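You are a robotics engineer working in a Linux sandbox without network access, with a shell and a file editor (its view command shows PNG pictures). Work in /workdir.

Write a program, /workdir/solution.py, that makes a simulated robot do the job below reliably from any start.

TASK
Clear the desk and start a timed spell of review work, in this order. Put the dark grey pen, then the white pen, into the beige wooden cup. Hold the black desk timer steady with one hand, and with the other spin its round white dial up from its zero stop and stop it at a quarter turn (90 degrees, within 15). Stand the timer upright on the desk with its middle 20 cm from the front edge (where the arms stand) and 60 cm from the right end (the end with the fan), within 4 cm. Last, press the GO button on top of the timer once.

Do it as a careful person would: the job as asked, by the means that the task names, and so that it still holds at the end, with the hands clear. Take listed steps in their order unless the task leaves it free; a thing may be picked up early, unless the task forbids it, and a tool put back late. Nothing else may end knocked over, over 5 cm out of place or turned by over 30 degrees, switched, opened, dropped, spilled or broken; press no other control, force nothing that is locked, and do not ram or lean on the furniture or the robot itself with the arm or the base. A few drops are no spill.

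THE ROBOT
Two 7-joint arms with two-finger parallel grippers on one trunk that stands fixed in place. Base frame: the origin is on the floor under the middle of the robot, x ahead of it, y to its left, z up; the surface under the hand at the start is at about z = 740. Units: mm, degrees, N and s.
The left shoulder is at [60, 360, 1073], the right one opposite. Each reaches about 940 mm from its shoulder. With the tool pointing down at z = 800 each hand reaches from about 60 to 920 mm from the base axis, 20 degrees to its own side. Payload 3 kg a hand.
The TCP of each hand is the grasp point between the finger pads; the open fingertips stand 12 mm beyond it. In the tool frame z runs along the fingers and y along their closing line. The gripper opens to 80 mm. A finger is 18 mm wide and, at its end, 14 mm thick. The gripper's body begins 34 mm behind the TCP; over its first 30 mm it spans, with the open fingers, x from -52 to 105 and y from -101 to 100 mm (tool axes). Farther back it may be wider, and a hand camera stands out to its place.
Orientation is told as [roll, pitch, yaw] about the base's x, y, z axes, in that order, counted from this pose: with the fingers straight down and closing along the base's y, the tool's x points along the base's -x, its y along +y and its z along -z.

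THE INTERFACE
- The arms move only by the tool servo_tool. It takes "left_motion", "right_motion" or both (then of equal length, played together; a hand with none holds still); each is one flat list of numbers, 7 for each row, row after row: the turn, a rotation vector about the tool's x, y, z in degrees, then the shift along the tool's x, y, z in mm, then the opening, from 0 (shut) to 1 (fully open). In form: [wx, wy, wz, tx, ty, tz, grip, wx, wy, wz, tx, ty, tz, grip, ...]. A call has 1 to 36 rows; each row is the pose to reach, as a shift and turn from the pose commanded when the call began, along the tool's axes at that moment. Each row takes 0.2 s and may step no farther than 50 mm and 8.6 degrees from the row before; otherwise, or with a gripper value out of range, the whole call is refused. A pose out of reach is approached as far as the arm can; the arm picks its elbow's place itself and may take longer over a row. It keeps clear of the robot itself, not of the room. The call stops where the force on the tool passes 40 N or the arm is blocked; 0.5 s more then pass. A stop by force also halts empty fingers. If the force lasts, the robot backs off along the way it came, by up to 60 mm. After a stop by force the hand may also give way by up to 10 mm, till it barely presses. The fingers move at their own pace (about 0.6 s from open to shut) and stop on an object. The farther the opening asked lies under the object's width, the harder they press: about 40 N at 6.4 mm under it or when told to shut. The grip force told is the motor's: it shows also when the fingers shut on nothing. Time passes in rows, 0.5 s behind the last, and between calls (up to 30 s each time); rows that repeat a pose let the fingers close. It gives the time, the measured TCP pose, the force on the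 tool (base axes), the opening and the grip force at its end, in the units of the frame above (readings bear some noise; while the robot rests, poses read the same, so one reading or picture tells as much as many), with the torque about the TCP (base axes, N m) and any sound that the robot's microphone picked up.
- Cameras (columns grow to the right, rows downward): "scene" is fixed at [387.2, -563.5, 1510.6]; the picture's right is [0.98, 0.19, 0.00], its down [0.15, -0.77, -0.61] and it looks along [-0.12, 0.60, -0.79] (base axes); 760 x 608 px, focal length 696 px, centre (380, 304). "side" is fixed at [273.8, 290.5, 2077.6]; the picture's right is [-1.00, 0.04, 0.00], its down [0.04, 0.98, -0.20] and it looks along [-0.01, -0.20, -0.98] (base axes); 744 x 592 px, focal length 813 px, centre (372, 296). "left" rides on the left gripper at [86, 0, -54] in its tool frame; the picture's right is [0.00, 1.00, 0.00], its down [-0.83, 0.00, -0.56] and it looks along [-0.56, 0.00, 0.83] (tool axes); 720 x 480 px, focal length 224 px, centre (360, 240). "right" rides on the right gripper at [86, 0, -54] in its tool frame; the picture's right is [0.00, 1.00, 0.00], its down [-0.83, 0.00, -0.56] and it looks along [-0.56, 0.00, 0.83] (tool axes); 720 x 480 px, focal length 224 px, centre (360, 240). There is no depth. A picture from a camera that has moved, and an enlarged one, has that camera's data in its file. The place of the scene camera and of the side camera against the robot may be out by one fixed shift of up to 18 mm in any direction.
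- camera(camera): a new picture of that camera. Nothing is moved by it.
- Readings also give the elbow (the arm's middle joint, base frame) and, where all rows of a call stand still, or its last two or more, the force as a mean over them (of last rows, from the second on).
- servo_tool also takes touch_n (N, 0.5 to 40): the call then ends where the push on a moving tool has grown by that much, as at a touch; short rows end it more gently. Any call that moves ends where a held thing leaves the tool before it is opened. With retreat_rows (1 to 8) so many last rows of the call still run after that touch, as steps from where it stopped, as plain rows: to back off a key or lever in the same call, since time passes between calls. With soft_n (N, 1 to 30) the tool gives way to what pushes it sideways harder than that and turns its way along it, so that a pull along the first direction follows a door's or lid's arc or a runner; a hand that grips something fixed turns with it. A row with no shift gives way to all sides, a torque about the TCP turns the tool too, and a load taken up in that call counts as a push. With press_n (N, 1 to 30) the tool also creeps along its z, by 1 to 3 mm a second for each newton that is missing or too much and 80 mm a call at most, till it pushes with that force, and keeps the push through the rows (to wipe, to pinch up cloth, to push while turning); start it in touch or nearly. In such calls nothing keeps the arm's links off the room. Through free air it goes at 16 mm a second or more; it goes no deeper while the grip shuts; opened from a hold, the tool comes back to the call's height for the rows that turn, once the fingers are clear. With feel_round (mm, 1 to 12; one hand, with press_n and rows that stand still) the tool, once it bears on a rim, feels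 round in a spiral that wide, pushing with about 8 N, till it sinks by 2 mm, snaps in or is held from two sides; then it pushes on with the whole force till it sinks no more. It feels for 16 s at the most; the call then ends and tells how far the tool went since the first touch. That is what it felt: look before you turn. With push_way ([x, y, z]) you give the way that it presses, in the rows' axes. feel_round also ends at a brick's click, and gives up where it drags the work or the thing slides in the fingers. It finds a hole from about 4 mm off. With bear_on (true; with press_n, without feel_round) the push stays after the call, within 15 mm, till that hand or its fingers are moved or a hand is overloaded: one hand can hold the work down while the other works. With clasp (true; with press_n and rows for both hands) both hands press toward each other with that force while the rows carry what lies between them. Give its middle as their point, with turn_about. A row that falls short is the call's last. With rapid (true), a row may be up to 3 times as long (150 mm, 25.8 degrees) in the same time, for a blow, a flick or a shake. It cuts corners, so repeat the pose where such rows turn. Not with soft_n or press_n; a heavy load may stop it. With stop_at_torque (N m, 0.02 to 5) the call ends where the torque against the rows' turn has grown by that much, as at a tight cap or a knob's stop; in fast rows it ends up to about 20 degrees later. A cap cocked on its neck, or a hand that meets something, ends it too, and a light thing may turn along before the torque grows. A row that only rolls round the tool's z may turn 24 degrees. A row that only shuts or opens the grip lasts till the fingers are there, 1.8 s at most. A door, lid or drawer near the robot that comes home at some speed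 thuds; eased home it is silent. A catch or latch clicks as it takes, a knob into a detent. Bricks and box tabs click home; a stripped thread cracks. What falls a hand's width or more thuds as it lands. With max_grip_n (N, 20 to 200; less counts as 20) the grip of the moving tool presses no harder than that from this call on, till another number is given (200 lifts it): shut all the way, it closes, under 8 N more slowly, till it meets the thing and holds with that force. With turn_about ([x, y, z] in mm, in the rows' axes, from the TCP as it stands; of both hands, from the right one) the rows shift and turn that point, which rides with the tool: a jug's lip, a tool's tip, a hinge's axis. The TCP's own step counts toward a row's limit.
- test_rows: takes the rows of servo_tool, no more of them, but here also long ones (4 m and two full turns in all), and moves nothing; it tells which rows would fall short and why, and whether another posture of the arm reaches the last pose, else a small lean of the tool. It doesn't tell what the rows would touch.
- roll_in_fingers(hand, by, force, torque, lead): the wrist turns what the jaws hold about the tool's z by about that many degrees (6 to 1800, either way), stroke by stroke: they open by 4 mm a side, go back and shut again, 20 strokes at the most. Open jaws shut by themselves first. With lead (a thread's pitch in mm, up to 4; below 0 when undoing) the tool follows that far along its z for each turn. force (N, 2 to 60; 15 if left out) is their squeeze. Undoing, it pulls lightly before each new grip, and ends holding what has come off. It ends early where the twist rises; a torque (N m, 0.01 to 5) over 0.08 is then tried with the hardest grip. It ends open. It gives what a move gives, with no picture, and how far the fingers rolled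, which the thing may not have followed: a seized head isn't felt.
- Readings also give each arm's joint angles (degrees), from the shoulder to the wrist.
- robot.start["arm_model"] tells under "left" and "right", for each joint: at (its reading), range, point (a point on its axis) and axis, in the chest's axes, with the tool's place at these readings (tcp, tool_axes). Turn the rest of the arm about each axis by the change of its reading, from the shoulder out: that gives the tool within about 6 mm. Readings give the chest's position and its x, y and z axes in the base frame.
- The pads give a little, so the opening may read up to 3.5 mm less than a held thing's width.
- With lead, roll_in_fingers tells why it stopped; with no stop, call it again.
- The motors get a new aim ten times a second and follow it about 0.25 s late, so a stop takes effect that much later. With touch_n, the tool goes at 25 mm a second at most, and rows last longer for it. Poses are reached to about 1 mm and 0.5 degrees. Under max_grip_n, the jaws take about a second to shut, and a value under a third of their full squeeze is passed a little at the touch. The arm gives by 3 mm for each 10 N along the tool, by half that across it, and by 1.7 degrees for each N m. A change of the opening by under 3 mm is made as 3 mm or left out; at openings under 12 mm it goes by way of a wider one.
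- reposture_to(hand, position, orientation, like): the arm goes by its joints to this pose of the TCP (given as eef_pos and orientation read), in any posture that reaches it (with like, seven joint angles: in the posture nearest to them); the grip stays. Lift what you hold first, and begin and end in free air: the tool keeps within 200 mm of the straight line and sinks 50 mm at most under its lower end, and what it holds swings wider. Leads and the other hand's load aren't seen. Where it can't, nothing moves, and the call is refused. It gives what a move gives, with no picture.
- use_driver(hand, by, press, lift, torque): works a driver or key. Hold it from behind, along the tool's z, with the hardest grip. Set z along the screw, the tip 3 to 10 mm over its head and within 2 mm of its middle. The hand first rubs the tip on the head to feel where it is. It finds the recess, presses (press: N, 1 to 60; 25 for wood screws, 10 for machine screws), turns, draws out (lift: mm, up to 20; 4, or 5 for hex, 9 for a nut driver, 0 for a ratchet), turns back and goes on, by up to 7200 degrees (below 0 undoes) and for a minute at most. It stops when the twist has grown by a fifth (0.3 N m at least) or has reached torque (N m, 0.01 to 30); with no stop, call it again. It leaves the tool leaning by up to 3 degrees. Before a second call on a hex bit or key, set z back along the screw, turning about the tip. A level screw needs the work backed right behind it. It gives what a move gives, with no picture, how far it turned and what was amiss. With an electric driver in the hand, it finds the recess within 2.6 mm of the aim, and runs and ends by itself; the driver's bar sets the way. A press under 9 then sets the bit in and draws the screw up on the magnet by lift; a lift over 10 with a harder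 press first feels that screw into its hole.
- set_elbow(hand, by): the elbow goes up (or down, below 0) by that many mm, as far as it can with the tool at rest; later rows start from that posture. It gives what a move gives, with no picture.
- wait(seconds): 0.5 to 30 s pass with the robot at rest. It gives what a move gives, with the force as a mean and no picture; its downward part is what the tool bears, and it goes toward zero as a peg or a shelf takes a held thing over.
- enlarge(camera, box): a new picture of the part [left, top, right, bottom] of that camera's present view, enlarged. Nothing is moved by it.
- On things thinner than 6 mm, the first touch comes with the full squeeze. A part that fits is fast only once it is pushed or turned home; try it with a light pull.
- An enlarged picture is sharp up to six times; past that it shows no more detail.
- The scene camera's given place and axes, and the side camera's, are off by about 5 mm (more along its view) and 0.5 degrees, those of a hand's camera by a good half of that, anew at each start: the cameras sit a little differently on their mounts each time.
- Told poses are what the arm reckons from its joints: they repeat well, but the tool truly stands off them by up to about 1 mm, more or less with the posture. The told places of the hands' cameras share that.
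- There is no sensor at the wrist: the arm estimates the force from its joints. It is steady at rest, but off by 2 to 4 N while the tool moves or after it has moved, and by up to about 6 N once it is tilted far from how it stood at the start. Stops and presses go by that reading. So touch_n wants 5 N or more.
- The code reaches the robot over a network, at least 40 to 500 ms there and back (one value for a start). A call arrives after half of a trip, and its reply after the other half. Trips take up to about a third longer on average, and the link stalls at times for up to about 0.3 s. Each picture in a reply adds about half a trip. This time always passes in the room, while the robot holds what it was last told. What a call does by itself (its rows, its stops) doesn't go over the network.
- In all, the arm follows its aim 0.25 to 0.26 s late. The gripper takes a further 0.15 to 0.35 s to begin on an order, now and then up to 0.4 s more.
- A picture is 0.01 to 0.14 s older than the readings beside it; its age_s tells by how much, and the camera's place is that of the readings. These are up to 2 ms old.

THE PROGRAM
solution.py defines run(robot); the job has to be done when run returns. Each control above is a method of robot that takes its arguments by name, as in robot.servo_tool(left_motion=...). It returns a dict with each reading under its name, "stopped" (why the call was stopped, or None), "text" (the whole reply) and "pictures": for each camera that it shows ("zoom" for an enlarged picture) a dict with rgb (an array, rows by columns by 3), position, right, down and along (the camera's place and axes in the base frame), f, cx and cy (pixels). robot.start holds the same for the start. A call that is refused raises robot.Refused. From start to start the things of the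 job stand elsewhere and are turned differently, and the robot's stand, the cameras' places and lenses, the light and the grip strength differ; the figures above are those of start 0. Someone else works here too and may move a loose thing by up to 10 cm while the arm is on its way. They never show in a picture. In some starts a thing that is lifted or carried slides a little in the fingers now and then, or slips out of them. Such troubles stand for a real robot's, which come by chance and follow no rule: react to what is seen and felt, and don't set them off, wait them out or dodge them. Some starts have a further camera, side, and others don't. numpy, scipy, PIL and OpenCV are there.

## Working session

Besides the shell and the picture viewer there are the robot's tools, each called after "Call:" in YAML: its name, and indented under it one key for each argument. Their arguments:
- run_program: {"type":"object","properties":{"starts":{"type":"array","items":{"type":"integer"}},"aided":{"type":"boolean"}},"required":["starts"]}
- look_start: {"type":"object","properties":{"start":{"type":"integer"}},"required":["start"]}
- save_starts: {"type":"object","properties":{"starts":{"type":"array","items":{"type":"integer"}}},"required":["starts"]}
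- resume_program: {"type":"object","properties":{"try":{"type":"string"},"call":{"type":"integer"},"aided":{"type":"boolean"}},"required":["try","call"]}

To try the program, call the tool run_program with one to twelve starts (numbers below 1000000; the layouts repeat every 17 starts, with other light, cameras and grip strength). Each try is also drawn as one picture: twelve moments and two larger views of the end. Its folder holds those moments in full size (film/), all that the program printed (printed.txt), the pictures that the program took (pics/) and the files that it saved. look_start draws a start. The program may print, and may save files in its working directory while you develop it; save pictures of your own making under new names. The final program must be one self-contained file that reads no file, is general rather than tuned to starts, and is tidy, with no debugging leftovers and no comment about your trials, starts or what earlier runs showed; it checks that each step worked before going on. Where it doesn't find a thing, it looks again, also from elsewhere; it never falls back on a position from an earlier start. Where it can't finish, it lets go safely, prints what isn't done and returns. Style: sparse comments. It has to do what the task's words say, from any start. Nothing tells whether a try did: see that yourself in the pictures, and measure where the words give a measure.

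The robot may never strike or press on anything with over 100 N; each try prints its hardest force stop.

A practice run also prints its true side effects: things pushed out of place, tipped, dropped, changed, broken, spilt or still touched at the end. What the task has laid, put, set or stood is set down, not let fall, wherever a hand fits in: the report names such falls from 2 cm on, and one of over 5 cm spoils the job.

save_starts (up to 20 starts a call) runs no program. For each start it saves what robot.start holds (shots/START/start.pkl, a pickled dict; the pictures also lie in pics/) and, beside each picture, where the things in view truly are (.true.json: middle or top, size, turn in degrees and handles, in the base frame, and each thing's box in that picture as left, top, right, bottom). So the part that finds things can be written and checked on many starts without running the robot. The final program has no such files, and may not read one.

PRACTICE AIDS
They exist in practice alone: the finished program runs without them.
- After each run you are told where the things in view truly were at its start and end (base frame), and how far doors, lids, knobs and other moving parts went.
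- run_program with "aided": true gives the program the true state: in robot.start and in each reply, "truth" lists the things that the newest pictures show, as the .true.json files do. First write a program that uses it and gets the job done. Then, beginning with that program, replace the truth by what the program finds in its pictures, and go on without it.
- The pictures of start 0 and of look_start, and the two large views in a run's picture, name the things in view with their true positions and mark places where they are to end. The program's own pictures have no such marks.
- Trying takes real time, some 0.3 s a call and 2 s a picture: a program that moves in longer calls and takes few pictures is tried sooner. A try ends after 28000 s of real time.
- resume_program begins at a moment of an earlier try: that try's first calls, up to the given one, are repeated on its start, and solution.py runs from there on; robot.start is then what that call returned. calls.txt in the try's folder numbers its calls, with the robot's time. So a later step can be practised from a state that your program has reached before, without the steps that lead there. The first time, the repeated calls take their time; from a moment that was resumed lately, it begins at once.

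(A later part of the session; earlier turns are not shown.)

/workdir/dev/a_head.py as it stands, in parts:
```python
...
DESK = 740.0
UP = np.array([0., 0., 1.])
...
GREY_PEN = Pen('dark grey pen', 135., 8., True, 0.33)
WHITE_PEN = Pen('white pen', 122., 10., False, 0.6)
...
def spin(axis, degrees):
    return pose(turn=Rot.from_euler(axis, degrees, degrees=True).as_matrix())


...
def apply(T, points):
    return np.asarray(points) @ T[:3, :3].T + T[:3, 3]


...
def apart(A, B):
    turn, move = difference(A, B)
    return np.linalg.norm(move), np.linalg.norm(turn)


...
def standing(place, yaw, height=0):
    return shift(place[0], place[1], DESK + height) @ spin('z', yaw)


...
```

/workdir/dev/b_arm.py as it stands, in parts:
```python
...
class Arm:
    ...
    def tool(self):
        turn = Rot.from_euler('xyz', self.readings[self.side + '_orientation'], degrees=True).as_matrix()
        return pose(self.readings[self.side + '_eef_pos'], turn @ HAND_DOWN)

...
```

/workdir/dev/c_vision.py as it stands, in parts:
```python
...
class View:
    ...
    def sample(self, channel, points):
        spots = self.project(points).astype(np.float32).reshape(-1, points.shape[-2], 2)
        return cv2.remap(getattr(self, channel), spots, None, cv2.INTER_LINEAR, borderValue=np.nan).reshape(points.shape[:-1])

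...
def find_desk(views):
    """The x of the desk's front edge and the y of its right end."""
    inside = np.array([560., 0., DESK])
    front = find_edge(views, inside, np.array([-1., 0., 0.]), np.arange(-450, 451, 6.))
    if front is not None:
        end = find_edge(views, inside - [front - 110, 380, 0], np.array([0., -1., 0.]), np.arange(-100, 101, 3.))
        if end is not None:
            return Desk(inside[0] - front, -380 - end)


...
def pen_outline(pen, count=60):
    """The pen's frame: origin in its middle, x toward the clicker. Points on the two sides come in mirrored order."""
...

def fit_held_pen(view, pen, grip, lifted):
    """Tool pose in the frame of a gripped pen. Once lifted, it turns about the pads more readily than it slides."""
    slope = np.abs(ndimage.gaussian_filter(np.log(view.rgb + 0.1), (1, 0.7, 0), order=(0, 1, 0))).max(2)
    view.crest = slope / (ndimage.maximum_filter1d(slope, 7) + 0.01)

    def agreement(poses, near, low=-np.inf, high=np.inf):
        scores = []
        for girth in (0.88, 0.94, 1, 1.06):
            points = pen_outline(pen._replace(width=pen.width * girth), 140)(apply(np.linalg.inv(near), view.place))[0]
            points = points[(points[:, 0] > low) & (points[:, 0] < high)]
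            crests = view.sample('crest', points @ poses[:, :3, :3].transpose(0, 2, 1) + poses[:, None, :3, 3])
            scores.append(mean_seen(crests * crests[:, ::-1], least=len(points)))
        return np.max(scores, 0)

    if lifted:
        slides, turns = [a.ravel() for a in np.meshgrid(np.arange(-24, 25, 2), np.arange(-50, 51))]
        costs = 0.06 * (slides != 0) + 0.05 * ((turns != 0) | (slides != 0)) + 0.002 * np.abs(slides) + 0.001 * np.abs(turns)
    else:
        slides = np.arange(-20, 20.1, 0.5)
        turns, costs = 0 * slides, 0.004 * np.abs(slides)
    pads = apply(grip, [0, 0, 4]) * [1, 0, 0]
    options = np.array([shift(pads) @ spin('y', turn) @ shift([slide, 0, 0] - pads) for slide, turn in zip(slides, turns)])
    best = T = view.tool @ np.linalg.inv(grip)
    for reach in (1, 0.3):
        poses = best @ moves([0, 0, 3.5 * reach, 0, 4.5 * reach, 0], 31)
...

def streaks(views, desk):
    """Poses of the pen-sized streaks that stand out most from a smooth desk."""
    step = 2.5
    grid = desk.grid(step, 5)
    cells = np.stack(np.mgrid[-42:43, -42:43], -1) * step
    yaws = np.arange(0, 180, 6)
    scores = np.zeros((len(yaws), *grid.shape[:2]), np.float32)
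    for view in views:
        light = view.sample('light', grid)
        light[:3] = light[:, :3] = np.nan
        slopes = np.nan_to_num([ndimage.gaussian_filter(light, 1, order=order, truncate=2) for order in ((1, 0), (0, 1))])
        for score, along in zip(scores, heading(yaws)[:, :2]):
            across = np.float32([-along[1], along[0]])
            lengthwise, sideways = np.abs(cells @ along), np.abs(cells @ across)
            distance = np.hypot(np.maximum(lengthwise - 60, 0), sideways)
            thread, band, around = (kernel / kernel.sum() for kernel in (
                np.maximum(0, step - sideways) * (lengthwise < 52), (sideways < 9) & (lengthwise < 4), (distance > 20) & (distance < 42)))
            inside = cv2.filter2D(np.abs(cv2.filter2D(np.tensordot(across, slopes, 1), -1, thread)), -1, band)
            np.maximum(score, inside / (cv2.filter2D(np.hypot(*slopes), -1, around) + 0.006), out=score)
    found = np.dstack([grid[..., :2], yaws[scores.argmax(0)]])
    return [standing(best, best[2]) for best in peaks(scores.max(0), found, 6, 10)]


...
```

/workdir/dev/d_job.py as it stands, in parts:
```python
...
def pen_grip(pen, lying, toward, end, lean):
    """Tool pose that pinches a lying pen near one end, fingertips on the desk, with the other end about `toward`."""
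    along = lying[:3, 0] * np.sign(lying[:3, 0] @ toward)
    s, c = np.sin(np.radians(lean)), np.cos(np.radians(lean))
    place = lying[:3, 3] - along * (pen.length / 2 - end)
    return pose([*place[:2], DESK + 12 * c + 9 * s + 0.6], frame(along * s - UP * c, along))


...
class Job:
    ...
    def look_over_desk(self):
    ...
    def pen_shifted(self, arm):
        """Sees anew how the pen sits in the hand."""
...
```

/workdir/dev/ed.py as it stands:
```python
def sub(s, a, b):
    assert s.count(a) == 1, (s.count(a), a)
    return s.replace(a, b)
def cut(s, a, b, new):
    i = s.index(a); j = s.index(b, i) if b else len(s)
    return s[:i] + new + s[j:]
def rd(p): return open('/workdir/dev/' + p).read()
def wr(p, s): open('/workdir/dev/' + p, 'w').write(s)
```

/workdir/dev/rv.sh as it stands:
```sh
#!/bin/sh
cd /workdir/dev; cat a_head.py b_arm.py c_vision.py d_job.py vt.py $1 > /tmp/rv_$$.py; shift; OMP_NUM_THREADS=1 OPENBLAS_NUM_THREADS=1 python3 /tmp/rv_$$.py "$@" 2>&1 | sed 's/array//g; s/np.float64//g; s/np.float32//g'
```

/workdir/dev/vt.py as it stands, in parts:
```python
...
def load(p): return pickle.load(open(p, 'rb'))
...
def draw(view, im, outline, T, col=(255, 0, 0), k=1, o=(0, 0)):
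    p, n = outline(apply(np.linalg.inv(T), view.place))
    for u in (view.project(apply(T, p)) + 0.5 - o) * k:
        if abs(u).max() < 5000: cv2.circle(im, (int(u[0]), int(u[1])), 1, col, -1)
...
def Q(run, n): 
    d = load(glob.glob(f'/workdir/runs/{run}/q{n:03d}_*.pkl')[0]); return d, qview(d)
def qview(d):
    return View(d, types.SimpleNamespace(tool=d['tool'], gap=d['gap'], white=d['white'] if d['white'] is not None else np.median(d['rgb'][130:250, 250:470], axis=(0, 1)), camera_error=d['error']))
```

View /workdir/v/edge.png

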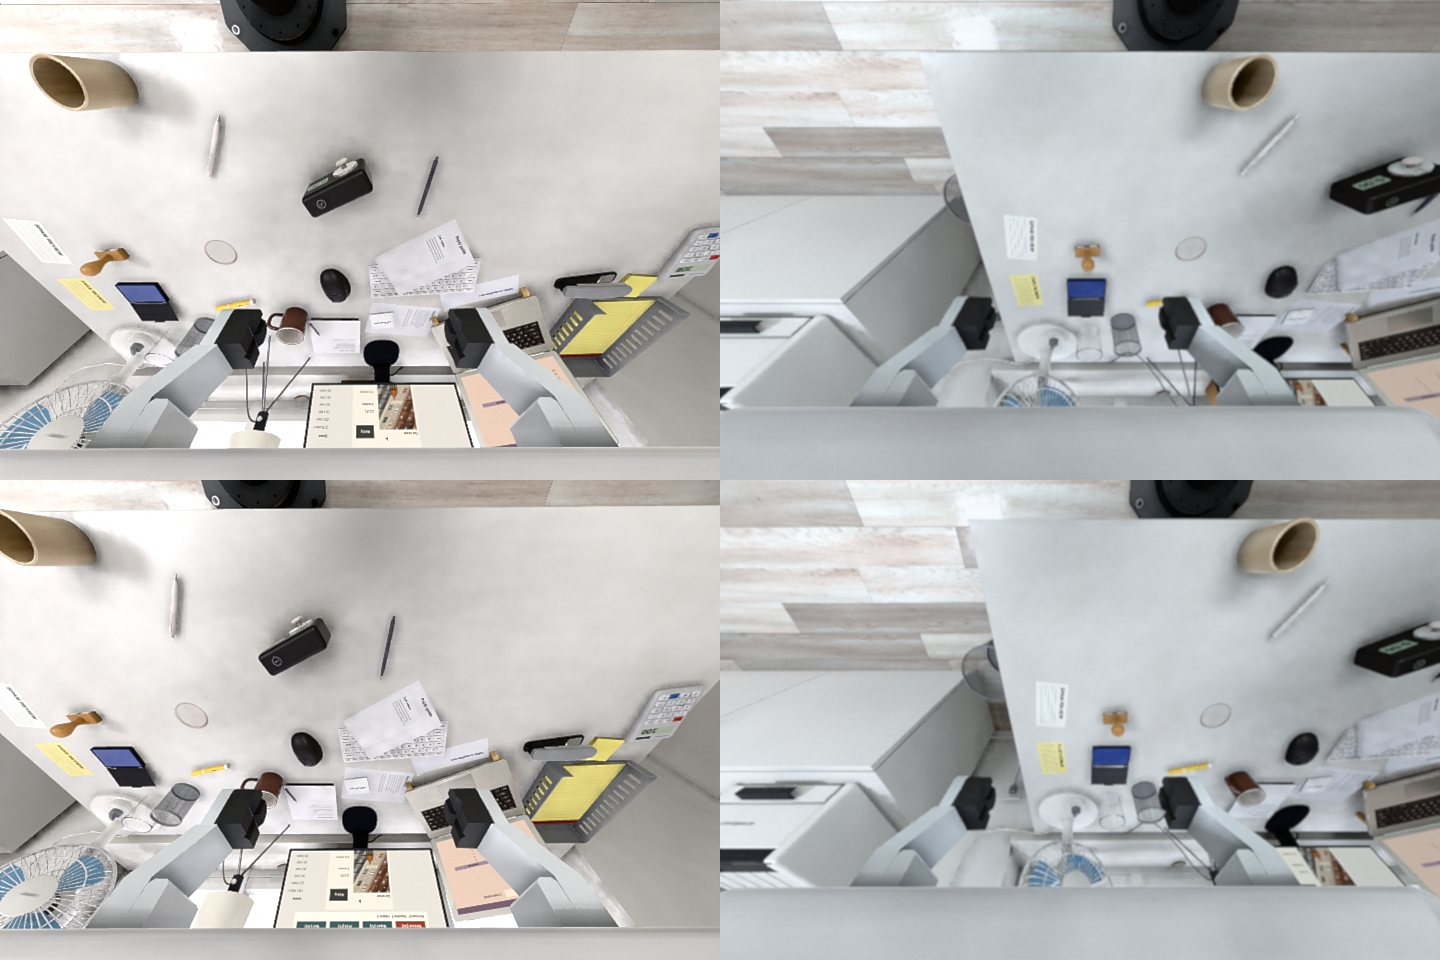

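```bash
cd /workdir/dev; cat > v26.py <<'E'
import re
def prof(views, start, out, along, mode):
    distances = np.arange(0, 520, 1.)
    profiles = []
    for slant in np.radians(np.arange(-3, 3.1, 0.5)):
        points = start + distances[:, None, None] * out + along[:, None] * (np.cross(UP, out) + slant * out)
        row=[]
        for view in views:
            g = lambda ch, s=2: np.nan_to_num(ndimage.gaussian_filter1d(view.sample(ch, points), s, axis=0, order=1))
            if mode=='old': row.append(np.median(np.abs(g('light')),1))
            elif mode=='mean':
                st=np.hypot(g('light'), 2*g('warmth')); row.append(np.minimum(st,0.02).mean(1))
            elif mode=='smooth':
                a,b=[ndimage.uniform_filter1d(g(c,3),7,axis=1) for c in ('light','warmth')]
                row.append(np.median(np.hypot(a,2*b),1))
            elif mode=='smooth4':
                a,b=[ndimage.uniform_filter1d(g(c,3),7,axis=1) for c in ('light','warmth')]
                row.append(np.median(np.hypot(a,4*b),1))
        profiles.append(np.max(row,0))
    return np.max(profiles,0)
TRUE={0:(290,-650),1:(340,-600),2:(240,-650),3:(290,-650),4:(290,-700),5:(290,-650),6:(290,-650),7:(290,-650),8:(240,-650),9:(290,-650),10:(290,-650),11:(240,-650),12:(290,-600),13:(340,-600),14:(240,-600),15:(340,-600),16:(340,-650)}
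out={}
seen=set()
for run in sorted(glob.glob('/workdir/runs/0*')):
    fs=sorted(glob.glob(run+'/q*look_over_desk.pkl')); s=int(run.split('start')[1])
    if not fs or s in seen: continue
    seen.add(s); fx,ey=TRUE[s%17]
    late={load(f)['side']:load(f) for f in fs[-2:]}
    views=[]
    for f in fs[:2]:
        d=load(f); d['white']=late[d['side']]['white']; d['error']=late[d['side']]['error']; views.append(qview(d))
    for mode in ('old','smooth','smooth4'):
        for name,start,o,al,true in (('front',np.array([560.,0,DESK]),np.array([-1.,0,0]),np.arange(-450,451,6.),560-fx),('end',np.array([fx+110.,-380,DESK]),np.array([0,-1.,0]),np.arange(-100,101,3.),-380-ey),('endlong',np.array([fx+190.,-380,DESK]),np.array([0,-1.,0]),np.arange(-180,181,3.),-380-ey)):
            p=prof(views,start,o,al,mode)
            out.setdefault((name,mode),[]).append((p[true-9:true+10].max(),p[:true-22].max(),np.argmax(p[true-9:true+10])-9,s))
for k,v in sorted(out.items()):
    v=np.array(v); i=np.argsort(v[:,0])[:4]; j=np.argsort(-v[:,1])[:3]
    print(k,'edge',' '.join('%.4f(%d)'%(v[a,0],v[a,3]) for a in i),'| before',' '.join('%.4f(%d)'%(v[a,1],v[a,3]) for a in j),'| min ratio %.1f'%(v[:,0]/v[:,1]).min(),'off',v[:,2].min(),v[:,2].max())
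E
time sh rv.sh v26.py
```

```text
('end', 'old') edge 0.0103(116) 0.0235(9) 0.0240(7) 0.0255(105) | before 0.0036(113) 0.0035(11) 0.0033(4) | min ratio 9.6 off -4.0 5.0
('end', 'smooth') edge 0.0139(116) 0.0185(7) 0.0187(105) 0.0196(9) | before 0.0039(113) 0.0036(11) 0.0028(4) | min ratio 7.8 off -4.0 4.0
('end', 'smooth4') edge 0.0216(7) 0.0217(116) 0.0241(105) 0.0279(6) | before 0.0053(113) 0.0039(4) 0.0038(11) | min ratio 9.0 off -4.0 4.0
('endlong', 'old') edge 0.0449(116) 0.0487(4) 0.0492(7) 0.0534(16) | before 0.0028(4) 0.0027(114) 0.0026(1) | min ratio 17.7 off -5.0 4.0
('endlong', 'smooth') edge 0.0340(116) 0.0404(4) 0.0420(7) 0.0433(9) | before 0.0028(15) 0.0026(4) 0.0024(1) | min ratio 15.4 off -5.0 4.0
('endlong', 'smooth4') edge 0.0389(116) 0.0421(7) 0.0441(4) 0.0479(105) | before 0.0045(1) 0.0038(4) 0.0036(15) | min ratio 11.5 off -5.0 5.0
('front', 'old') edge 0.0389(9) 0.0408(103) 0.0409(105) 0.0416(7) | before 0.0039(102) 0.0035(113) 0.0034(2) | min ratio 14.3 off -6.0 5.0
('front', 'smooth') edge 0.0285(105) 0.0315(7) 0.0326(9) 0.0343(100) | before 0.0042(25) 0.0040(1) 0.0036(103) | min ratio 9.5 off -6.0 7.0
('front', 'smooth4') edge 0.0301(105) 0.0344(7) 0.0354(100) 0.0380(101) | before 0.0070(1) 0.0043(25) 0.0041(2) | min ratio 7.3 off -6.0 7.0
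real	0m35.193s
user	0m34.924s
sys	0m0.145s
```

```bash
cd /workdir; python3 - <<'E'
import sys; sys.path.insert(0,'dev')
from ed import *
s=rd('c_vision.py')
s=sub(s,"inside - [front - 110, 380, 0], np.array([0., -1., 0.]), np.arange(-100, 101, 3.))","inside - [front - 190, 380, 0], np.array([0., -1., 0.]), np.arange(-180, 181, 3.))")
wr('c_vision.py',s)
E
sed -n '/look_into_cup dark/,/find_timer.*/p;' runs/024_start109/log.txt | head -5 | cut -c1-150; awk '$1>85 && $1<142' runs/024_start109/log.txt | cut -c1-170; python3 - <<'E'
import pickle, numpy as np, glob
from PIL import Image
fs=sorted(glob.glob('runs/024_start109/q*'))
print([f.split('/')[-1] for f in fs[10:32]])
E
```

```text
49.5 > look_into_cup dark grey pen
60.1 q15 fit_cup 0.37 [ 1.9 -0.5] [ 0.7 -1.7]
60.1 q15 fit_pen_in_cup 0.40 [[4.0, 7.0, 6.0], [-25.0, -31.0, 132.0]]
60.1 > put_in_cup white pen
67.2 q17 find_timer 0.80 [514.3 -76.2 740. ] -19 up 1.0 [ 0.   0.   0.7 -0.6 -0.4 -0.3]
87.0 SHORT take_pen right stopped in row 14 (right hand): the force on the touch 5 mm 0.6 left 2.8 [ 1.7 -1.2  1.4] [ 16.  20.   5. 150. -54.  37. -14.]
89.2 q23 fit_held_pen 0.48 [-0.4  0.1 -0.3] [-0.8 -1.  -0.5]
91.5 > insert_pen right
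91.5 q24 fit_held_pen 0.40 [-0.   0.2 -0. ] [-0.4 -1.3 -0.2]
98.0 q25 fit_held_pen 0.44 [ 4.6 -0.3 -8.9] [ 0.7 -1.3 -4.3]
98.0 > insert_pen right
98.0 q26 fit_held_pen 0.44 [ 0.  -0.2  0. ] [ 0.7 -1.3 -4.3]
101.7 q27 fit_held_pen 0.43 [-0.   0.3 -0. ] [-0.2  0.  -4.3]
105.6 q28 fit_cup 0.55 [3.  2.3] [1.8 1.5]
107.7 SHORT insert_pen right stopped in row 6 (right hand): the force on the  touch 5 mm 5 left 28.7 [ 2.3 -0.9  1.5] [  13.   24.    4.  110.  -18.   94. -196.]
120.0 q30 find_timer 0.83 [514.3 -76.3 740. ] -19 up 1.0 [ 0.   0.   0.6 -0.5 -0.6 -0.3]
120.0 q30 find_cup 0.60 [ 537.2 -280.8] [-0.8 -0.8]
120.0 > insert_pen right
120.0 q31 fit_held_pen 0.49 [-0.   0.2 -0. ] [ 1.1 -0.1 -3.8]
133.3 q32 fit_held_pen 0.45 [-0.  -0.3 -0. ] [-0.2 -0.5 -4.3]
137.3 q33 fit_cup 0.55 [3.4 2.8] [2.6 2. ]
139.4 SHORT insert_pen right stopped in row 6 (right hand): the force on the  touch 5 mm 5 left 28.6 [ 0.4 -2.8  1.1] [  15.   24.    2.  110.  -18.   94. -196.]
['q011_pen_shifted.pkl', 'q012_insert_pen.pkl', 'q013_insert_pen.pkl', 'q014_insert_pen.pkl', 'q015_view_of_cup.pkl', 'q016_look_over_desk.pkl', 'q017_look_over_desk.pkl', 'q018_find_pens.pkl', 'q019_find_pens.pkl', 'q020_find_pens.pkl', 'q021_check_pen.pkl', 'q022_check_pen.pkl', 'q023_take_pen.pkl', 'q024_pen_shifted.pkl', 'q025_pen_shifted.pkl', 'q026_pen_shifted.pkl', 'q027_pen_shifted.pkl', 'q028_insert_pen.pkl', 'q029_look_over_desk.pkl', 'q030_look_over_desk.pkl', 'q031_pen_shifted.pkl', 'q032_pen_shifted.pkl']
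```

```bash
cd /workdir; python3 - <<'E'
import pickle, numpy as np, glob
from PIL import Image
L=lambda n: pickle.load(open(glob.glob('runs/024_start109/q%03d*'%n)[0],'rb'))
a=L(15)['rgb'][:,120:600]; b=np.array(Image.fromarray(L(28)['rgb'][120:360,240:480]).resize((480,480),Image.LANCZOS))
Image.fromarray(np.hstack([a,b])).save('v/ins.png')
for n in (15,28,33):
    d=L(n); print(n, d['tool'][:3,3].round(), d['tool'][:3,2].round(2), d['tool'][:3,0].round(2), [(k,d['truth'][k]['centre'],d['truth'][k]['yaw'],d['truth'][k]['foot_top_z']) for k in ('pen135','pen122')])
E
```

```text
15 [ 537. -210.  937.] [-0.   -0.25 -0.97] [ 0.   -0.97  0.25] [('pen135', [527.0, -293.0, 811.0], 58.0, [746.0, 876.0]), ('pen122', [383.0, -307.0, 745.0], -94.0, [740.0, 750.0])]
28 [ 509. -291.  941.] [-0.58 -0.49 -0.65] [ 0.49  0.43 -0.76] [('pen135', [527.0, -293.0, 811.0], 58.0, [746.0, 876.0]), ('pen122', [506.0, -293.0, 901.0], 42.0, [840.0, 962.0])]
33 [ 508. -291.  940.] [-0.58 -0.49 -0.65] [ 0.49  0.42 -0.76] [('pen135', [527.0, -293.0, 811.0], 58.0, [746.0, 876.0]), ('pen122', [505.0, -293.0, 901.0], 42.0, [840.0, 962.0])]
```

View /workdir/v/ins.png

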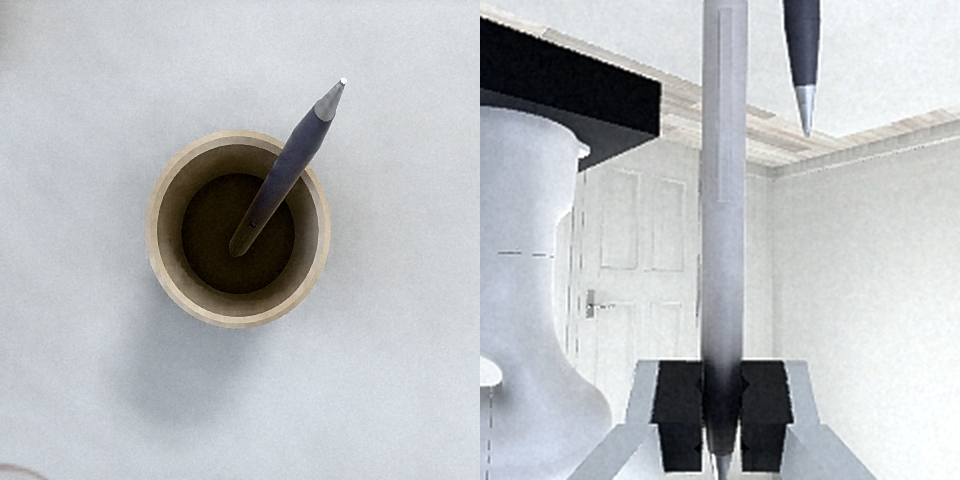

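```bash
cd /workdir/dev; cat > v27.py <<'E'
import re
cases=[]
for run in sorted(glob.glob('/workdir/runs/0*')):
    for f in sorted(glob.glob(run+'/q*pen_shifted.pkl')):
        d=load(f)
        if d['load'] is None: continue
        pen=GREY_PEN if 'grey' in d['load'][0] else WHITE_PEN
        t=d['truth'].get('pen%d'%pen.length); c=apply(np.linalg.inv(d['tool']),t['centre'])
        if np.linalg.norm(c)>80: continue
        cases.append((f,pen.length,c))
pickle.dump(cases,open('/tmp/held_cases.pkl','wb')); print(len(cases))
ims=[]
for run,n in (('024_start109',25),('018_start13',23),('015_start4',23),('018_start16',28),('017_start4',40),('015_start2',10)):
    d,v=Q(run,n); pen=GREY_PEN if 'grey' in d['load'][0] else WHITE_PEN
    s,g=fit_held_pen(v,pen,d['load'][1],True)
    k=3; o=np.array([320,0]); im=cv2.resize(d['rgb'][0:300,320:400],None,fx=k,fy=k,interpolation=cv2.INTER_CUBIC)
    for G,col in ((d['load'][1],(0,200,0)),(g,(255,0,0))): draw(v,im,pen_outline(pen,40),v.tool@np.linalg.inv(G),col,k,o)
    ims.append(im)
from PIL import Image; Image.fromarray(np.hstack(ims)).save('/workdir/v/held.png')
E
sh rv.sh v27.py
```

```text
253
```

View /workdir/v/held.png

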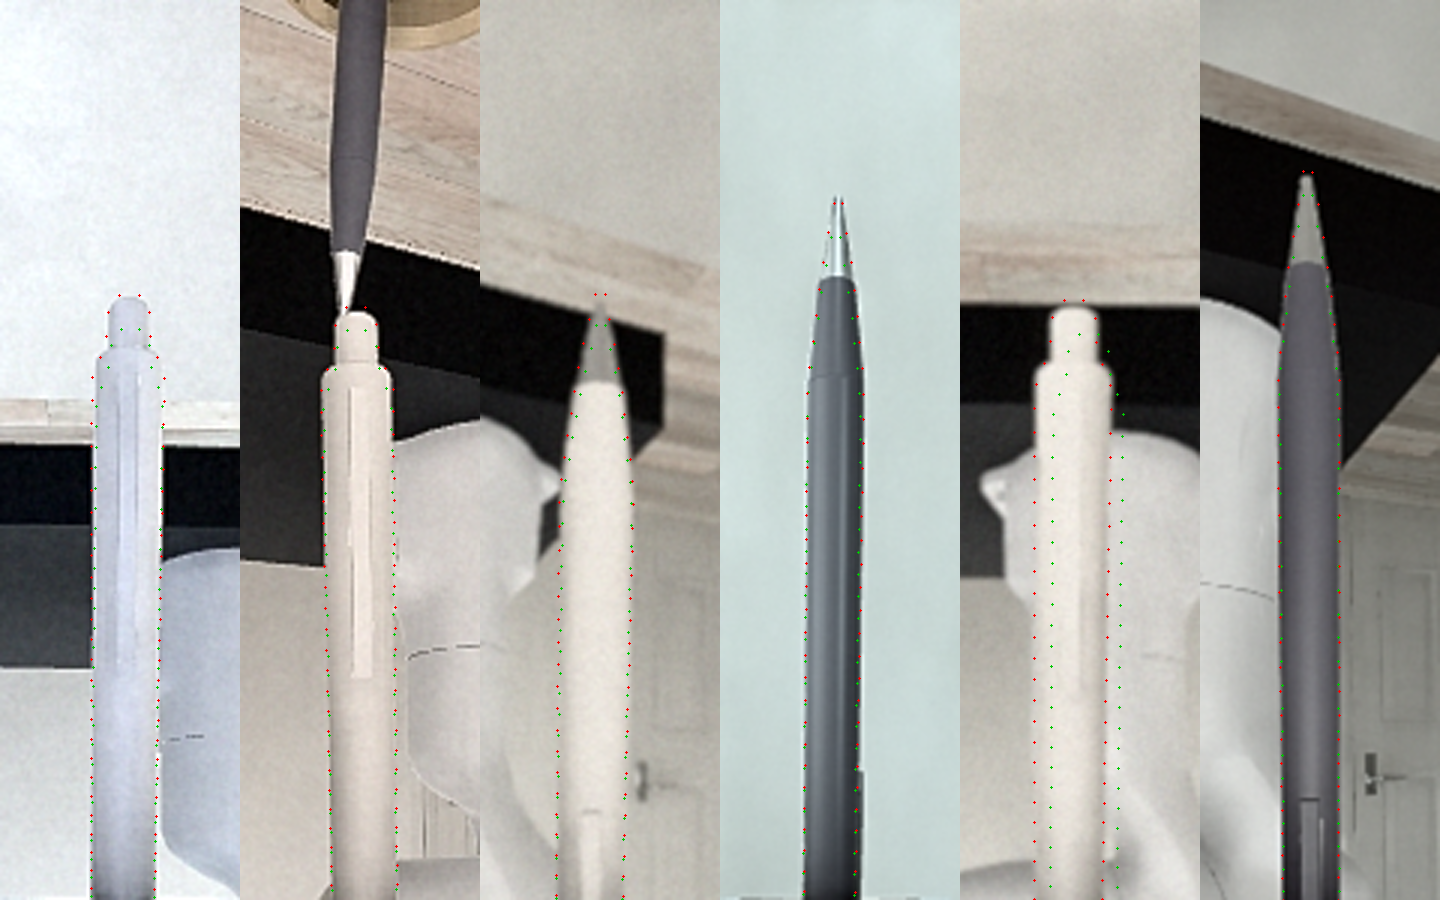

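```bash
cd /workdir/dev; cat > v28.py <<'E'
ims=[]
for run,n in (('024_start109',25),('018_start13',23),('015_start4',23)):
    d,v=Q(run,n); pen=GREY_PEN if 'grey' in d['load'][0] else WHITE_PEN; G=d['load'][1]
    for m in (n-2,n-1,n):
        d,v=Q(run,m); t=d['truth']['pen%d'%pen.length]
        k=2; o=np.array([320,0]); im=cv2.resize(d['rgb'][0:400,320:400],None,fx=k,fy=k,interpolation=cv2.INTER_CUBIC)
        draw(v,im,pen_outline(pen,40),v.tool@np.linalg.inv(G),(255,0,0),k,o); ims.append(im)
        print(run,m,apply(np.linalg.inv(d['tool']),t['centre']),'est',np.linalg.inv(G)[:3,3],t['foot_top_z'],'gravity in tool',-d['tool'][2,:3].round(2), d['error'])
from PIL import Image; Image.fromarray(np.hstack(ims)).save('/workdir/v/held.png')
E
sh rv.sh v28.py
```

```text
024_start109 23 [26.5  0.1 28.8] est [25.7 -0.9 28.3] [740.0, 750.0] gravity in tool [-0.5 -0.   0.9] [ 0.5 -1.  -2.2]
024_start109 24 [26.1  0.4 28.6] est [25.7 -0.9 28.3] [840.0, 850.0] gravity in tool [-0.5 -0.   0.9] [ 0.5 -1.  -2.2]
024_start109 25 [26.7  0.4 29.4] est [25.7 -0.9 28.3] [892.0, 1012.0] gravity in tool [0.7 0.  0.7] [ 0.5 -1.  -2.2]
018_start13 21 [27.  -0.9 27.3] est [25.9  1.8 26.6] [740.0, 750.0] gravity in tool [-0.5 -0.   0.9] [ 0.9  0.4 -1.8]
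018_start13 22 [26.5 -0.9 27. ] est [25.9  1.8 26.6] [839.0, 849.0] gravity in tool [-0.5 -0.   0.9] [ 0.9  0.4 -1.8]
018_start13 23 [27.4 -0.3 27.3] est [25.9  1.8 26.6] [893.0, 1015.0] gravity in tool [ 0.8 -0.   0.6] [ 0.9  0.4 -1.8]
015_start4 21 [26.8  1.  28.5] est [27.6 -1.3 28.9] [740.0, 750.0] gravity in tool [-0.5 -0.   0.9] [-0.3  0.5  2.9]
015_start4 22 [27.   1.  28.3] est [27.6 -1.3 28.9] [840.0, 850.0] gravity in tool [-0.5  0.   0.9] [-0.3  0.5  2.9]
015_start4 23 [27.1 -0.1 28.3] est [27.6 -1.3 28.9] [895.0, 1017.0] gravity in tool [0.8 0.  0.6] [-0.3  0.5  2.9]
```

View /workdir/v/held.png

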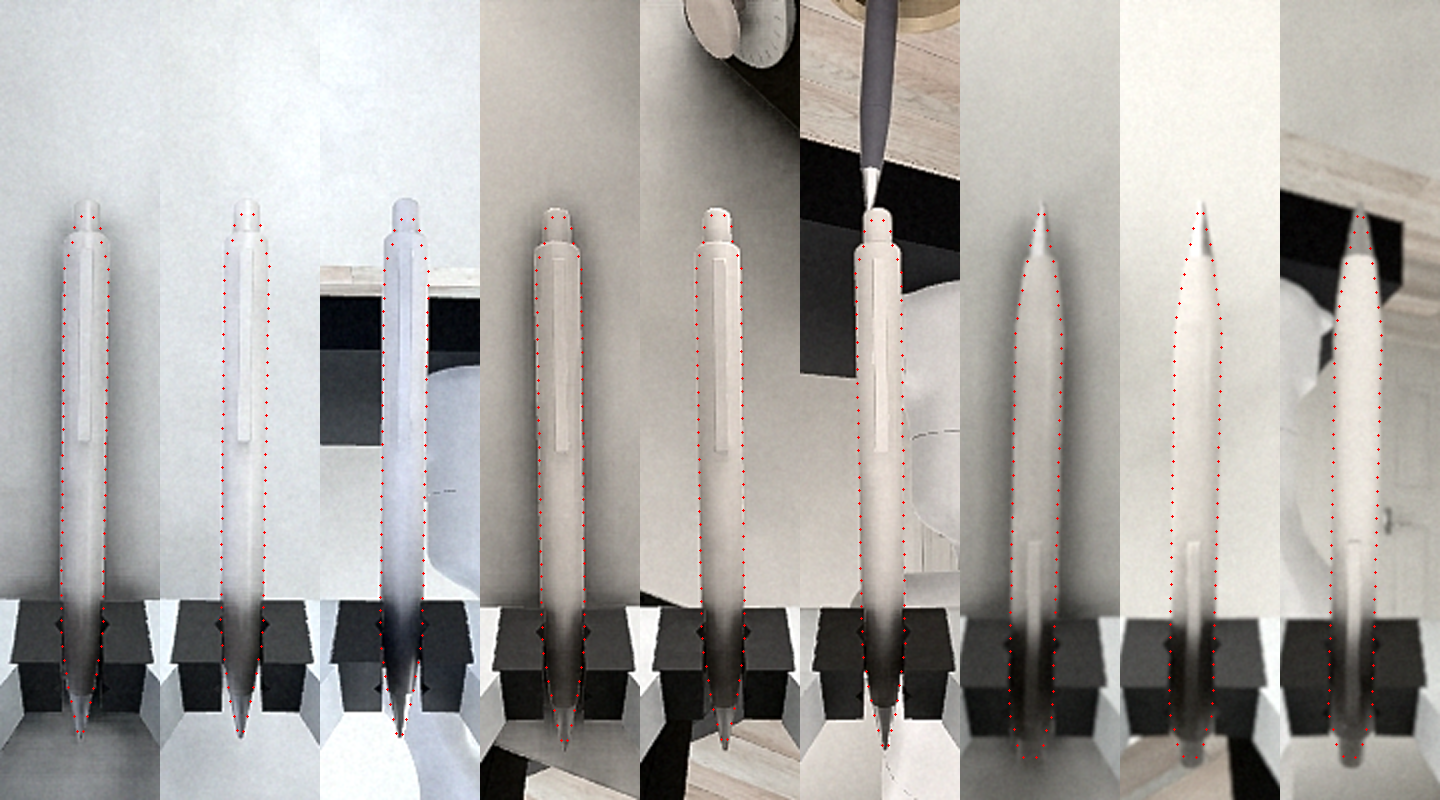

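```bash
cd /workdir/dev; cat > v29.py <<'E'
out={135.:[],122.:[]}
for run in sorted(glob.glob('/workdir/runs/0[12]*')):
    fs=sorted(glob.glob(run+'/q*'))
    for a,b in zip(fs,fs[1:]):
        if a.endswith('take_pen.pkl') and b.endswith('pen_shifted.pkl'):
            d=load(a); e=load(b); pen=GREY_PEN if 'grey' in e['load'][0] else WHITE_PEN; v=qview(d)
            if apart(d['tool'],e['tool'])[0]<90 or apart(d['tool'],e['tool'])[0]>110: continue
            sc=[fit_held_pen(v,pen._replace(length=pen.length+x),e['load'][1],False)[0] for x in range(-4,9,1)]
            out[pen.length].append((int(np.argmax(sc))-4,round(float(max(sc)-sc[4]),2),round(float(d['error'][2]),1),round(float(d['error'][0]),1),'c' if e['load'][1][0,3]<0 else 't'))
for k in out:
    print(k); print(sorted(o[0] for o in out[k] if o[4]=='c'), sorted(o[0] for o in out[k] if o[4]=='t'))
    a=np.array([o[:4] for o in out[k]]); print('gain',a[:,1].mean().round(2),'corr',np.corrcoef(a.T)[0].round(2))
E
time sh rv.sh v29.py
```

```text
135.0
[-2, 0, 0, 1, 1, 1, 1, 2, 2, 2, 3, 3, 3, 3, 3, 3, 3, 4, 4, 4, 4, 4, 4, 4, 5, 5, 5, 5, 6, 6, 6, 6, 7] [1, 1, 2, 2, 2, 3, 3, 3, 3, 3, 3, 5]
gain 0.04 corr [ 1.   0.6 -0.1  0.2]
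122.0
[-4, -4, -3, -2, -2, -1, 0, 0, 1, 2, 2, 2, 2, 2, 2, 3, 3, 3, 3, 3, 3, 4, 4] [0, 0, 0, 0, 0, 1, 1, 2, 2, 2, 2, 2, 2, 2, 3, 3, 3, 3, 4, 4]
gain 0.02 corr [ 1.   0.4 -0.   0. ]
real	2m46.531s
user	2m28.039s
sys	0m23.479s
```

```bash
cd /workdir/dev; cat > v30.py <<'E'
import inspect
src=open('/workdir/dev/c_vision.py').read(); src=src[src.index('def fit_held_pen'):src.index('def streaks')]
mode=sys.argv[1]
EXTRA=0 if mode=='A' else 2.5
if mode in 'CD': src=src.replace("+ 0.001 * np.abs(turns)","+ 0.001 * np.abs(turns) + 0.06 * (turns * np.sign(grip[0, 3]) * SG > 0)")
SG=1
# which sign lifts the far end
g=np.linalg.inv(standing([0,0],0,4))@pen_grip(GREY_PEN,standing([0,0],0,4),np.array([1.,0,0]),24,30)
far=apply(spin('y',10),[[67,0,0]])[0]; SG=-np.sign(g[0,3])*np.sign(-far[2])*1
exec(src)
errs=[]
for run in sorted(glob.glob('/workdir/runs/0[12]*')):
    fs=sorted(glob.glob(run+'/q*')); grip=None
    for a,b in zip(fs,fs[1:]):
        if a.endswith('take_pen.pkl'):
            grip=None
            if b.endswith('pen_shifted.pkl'):
                d=load(a); e=load(b); pen=GREY_PEN if 'grey' in e['load'][0] else WHITE_PEN; like=pen._replace(length=pen.length+EXTRA)
                grip=fit_held_pen(qview(d),like,e['load'][1],False)[1]; n=0
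        elif a.endswith('pen_shifted.pkl') and grip is not None and n<5:
            d=load(a); n+=1
            c=apply(np.linalg.inv(d['tool']),d['truth']['pen%d'%pen.length]['centre'])
            s,g2=fit_held_pen(qview(d),like,grip,True)
            if s>0.15: grip=g2
            er=apply(grip,c)
            if np.linalg.norm(c)<80: errs.append((run.split('/')[-1],int(a.split('/q')[1][:3]),er[0],er[2]))
E=np.array([e[2:] for e in errs]); print(mode,SG,len(E),'rms along %.2f perp %.2f'%tuple(np.sqrt((E**2).mean(0))),'perp>2.5:',(abs(E[:,1])>2.5).sum(),[(e[0],e[1],round(e[2],1),round(e[3],1)) for e in errs if abs(e[3])>2.5 or abs(e[2])>6])
E
(sh rv.sh v30.py A > /tmp/A.txt; sh rv.sh v30.py C > /tmp/C.txt) & sh rv.sh v30.py B > /tmp/B.txt; wait; cat /tmp/A.txt /tmp/B.txt /tmp/C.txt | sed "s/_start/s/g; s/'//g" | cut -c1-1100
```

```text
A 1.0 230 rms along 2.04 perp 1.76 perp>2.5: 42 [(014s0, 75, (-0.1), (-4.2)), (014s0, 76, (-0.1), (-4.2)), (014s0, 77, (0.6), (-4.2)), (014s0, 81, (2.3), (-3.3)), (015s4, 23, (0.8), (-2.8)), (015s4, 24, (0.8), (-2.8)), (015s4, 25, (0.9), (-3.1)), (015s5, 23, (2.3), (-2.7)), (015s6, 27, (10.6), (4.2)), (016s8, 23, (-3.3), (-2.9)), (017s4, 40, (0.0), (-2.8)), (017s4, 41, (0.0), (-2.8)), (017s4, 42, (-0.3), (-3.1)), (018s13, 25, (1.7), (-2.6)), (018s13, 30, (1.8), (-2.7)), (018s14, 29, (-0.2), (-2.5)), (018s14, 30, (-0.2), (-2.5)), (018s16, 36, (0.2), (-4.4)), (018s16, 37, (0.2), (-4.5)), (018s16, 50, (-1.1), (-2.8)), (021s101, 9, (-0.3), (-4.4)), (021s101, 35, (2.1), (-2.6)), (021s101, 36, (1.3), (-3.0)), (021s101, 37, (1.3), (-3.0)), (021s101, 38, (1.5), (-4.0)), (021s106, 24, (0.5), (-2.6)), (021s106, 25, (0.5), (-2.6)), (021s106, 26, (0.9), (-3.0)), (021s106, 38, (-1.5), (-2.9)), (021s106, 39, (-1.5), (-2.9)), (021s106, 40, (-1.1), (-3.0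)), (024s107, 11, (1.3), (-3.4)), (024s107, 12, (1.1), (-2.8)), (024s107, 13, (0.8), (-3.7)), (024s109, 25, (1.1), (-4.2)), (024s109, 26, (1.1), (-4
B 1.0 230 rms along 1.91 perp 2.54 perp>2.5: 17 [(014s0, 103, (-7.4), (10.9)), (014s0, 104, (-5.4), (5.0)), (014s0, 108, (-6.0), (3.2)), (015s5, 23, (0.8), (-2.7)), (015s6, 28, (-1.0), (-3.1)), (015s6, 29, (-1.0), (-3.1)), (015s6, 30, (-1.5), (-2.6)), (016s8, 23, (-3.8), (-2.9)), (018s14, 16, (3.7), (-2.6)), (018s16, 36, (1.0), (-2.8)), (018s16, 37, (1.0), (-3.0)), (021s101, 9, (-6.2), (-23.2)), (021s103, 28, (6.2), (-1.1)), (024s107, 11, (0.7), (-2.7)), (024s107, 13, (0.2), (-3.0)), (024s112, 15, (-8.1), (-13.2)), (024s112, 16, (-7.2), (-12.8)), (024s112, 17, (-7.5), (-12.8))]
C 1.0 230 rms along 2.23 perp 2.11 perp>2.5: 16 [(014s0, 103, (-7.4), (10.9)), (014s0, 104, (-6.7), (10.6)), (014s0, 108, (-6.0), (2.6)), (015s5, 23, (0.8), (-2.7)), (015s6, 28, (-1.0), (-3.1)), (015s6, 29, (-1.0), (-3.1)), (015s6, 30, (-1.5), (-2.6)), (016s8, 23, (-3.8), (-2.9)), (018s16, 36, (1.0), (-2.8)), (018s16, 37, (1.0), (-3.0)), (021s101, 9, (-6.2), (-23.2)), (021s103, 28, (6.2), (-1.1)), (024s107, 11, (0.7), (-2.7)), (024s107, 13, (0.2), (-3.0)), (024s112, 15, (11.9), (2.7)), (024s112, 16, (12.9), (2.7)), (024s112, 17, (12.6), (2.8))]
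```

```bash
cd /workdir/dev; ls; wc -l a_head.py b_arm.py c_vision.py d_job.py; cat v30.py; cat rv.sh
```

```text
a_head.py
b_arm.py
build.sh
c_stub.py
c_vision.py
d_job.py
e1.py
e2.py
e3.py
e4.py
e5.py
e6.py
ed.py
kin.py
lib0.py
old_b_arm1.py
old_c_vision1.py
old_d_job1.py
old_d_job2.py
old_d_job3.py
rv.sh
t1.py
t2.py
t3.py
t4.py
t5.py
t6.py
t7.py
v1.py
v10.py
v11.py
v12.py
v13.py
v14.py
v15.py
v16.py
v17.py
v18.py
v19.py
v2.py
v20.py
v21.py
v22.py
v23.py
v24.py
v25.py
v26.py
v27.py
v28.py
v29.py
v3.py
v30.py
v4.py
v5.py
v6.py
v7.py
v8.py
v9.py
vis.py
vt.py
z_force.py
z_log.py
z_truth.py
  164 a_head.py
  174 b_arm.py
  331 c_vision.py
  655 d_job.py
 1324 total
import inspect
src=open('/workdir/dev/c_vision.py').read(); src=src[src.index('def fit_held_pen'):src.index('def streaks')]
mode=sys.argv[1]
EXTRA=0 if mode=='A' else 2.5
if mode in 'CD': src=src.replace("+ 0.001 * np.abs(turns)","+ 0.001 * np.abs(turns) + 0.06 * (turns * np.sign(grip[0, 3]) * SG > 0)")
SG=1
# which sign lifts the far end
g=np.linalg.inv(standing([0,0],0,4))@pen_grip(GREY_PEN,standing([0,0],0,4),np.array([1.,0,0]),24,30)
far=apply(spin('y',10),[[67,0,0]])[0]; SG=-np.sign(g[0,3])*np.sign(-far[2])*1
exec(src)
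errs=[]
for run in sorted(glob.glob('/workdir/runs/0[12]*')):
    fs=sorted(glob.glob(run+'/q*')); grip=None
    for a,b in zip(fs,fs[1:]):
        if a.endswith('take_pen.pkl'):
            grip=None
            if b.endswith('pen_shifted.pkl'):
                d=load(a); e=load(b); pen=GREY_PEN if 'grey' in e['load'][0] else WHITE_PEN; like=pen._replace(length=pen.length+EXTRA)
                grip=fit_held_pen(qview(d),like,e['load'][1],False)[1]; n=0
        elif a.endswith('pen_shifted.pkl') and grip is not None and n<5:
            d=load(a); n+=1
            c=apply(np.linalg.inv(d['tool']),d['truth']['pen%d'%pen.length]['centre'])
            s,g2=fit_held_pen(qview(d),like,grip,True)
            if s>0.15: grip=g2
            er=apply(grip,c)
            if np.linalg.norm(c)<80: errs.append((run.split('/')[-1],int(a.split('/q')[1][:3]),er[0],er[2]))
E=np.array([e[2:] for e in errs]); print(mode,SG,len(E),'rms along %.2f perp %.2f'%tuple(np.sqrt((E**2).mean(0))),'perp>2.5:',(abs(E[:,1])>2.5).sum(),[(e[0],e[1],round(e[2],1),round(e[3],1)) for e in errs if abs(e[3])>2.5 or abs(e[2])>6])
#!/bin/sh
cd /workdir/dev; cat a_head.py b_arm.py c_vision.py d_job.py vt.py $1 > /tmp/rv_$$.py; shift; OMP_NUM_THREADS=1 OPENBLAS_NUM_THREADS=1 python3 /tmp/rv_$$.py "$@" 2>&1 | sed 's/array//g; s/np.float64//g; s/np.float32//g'
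```

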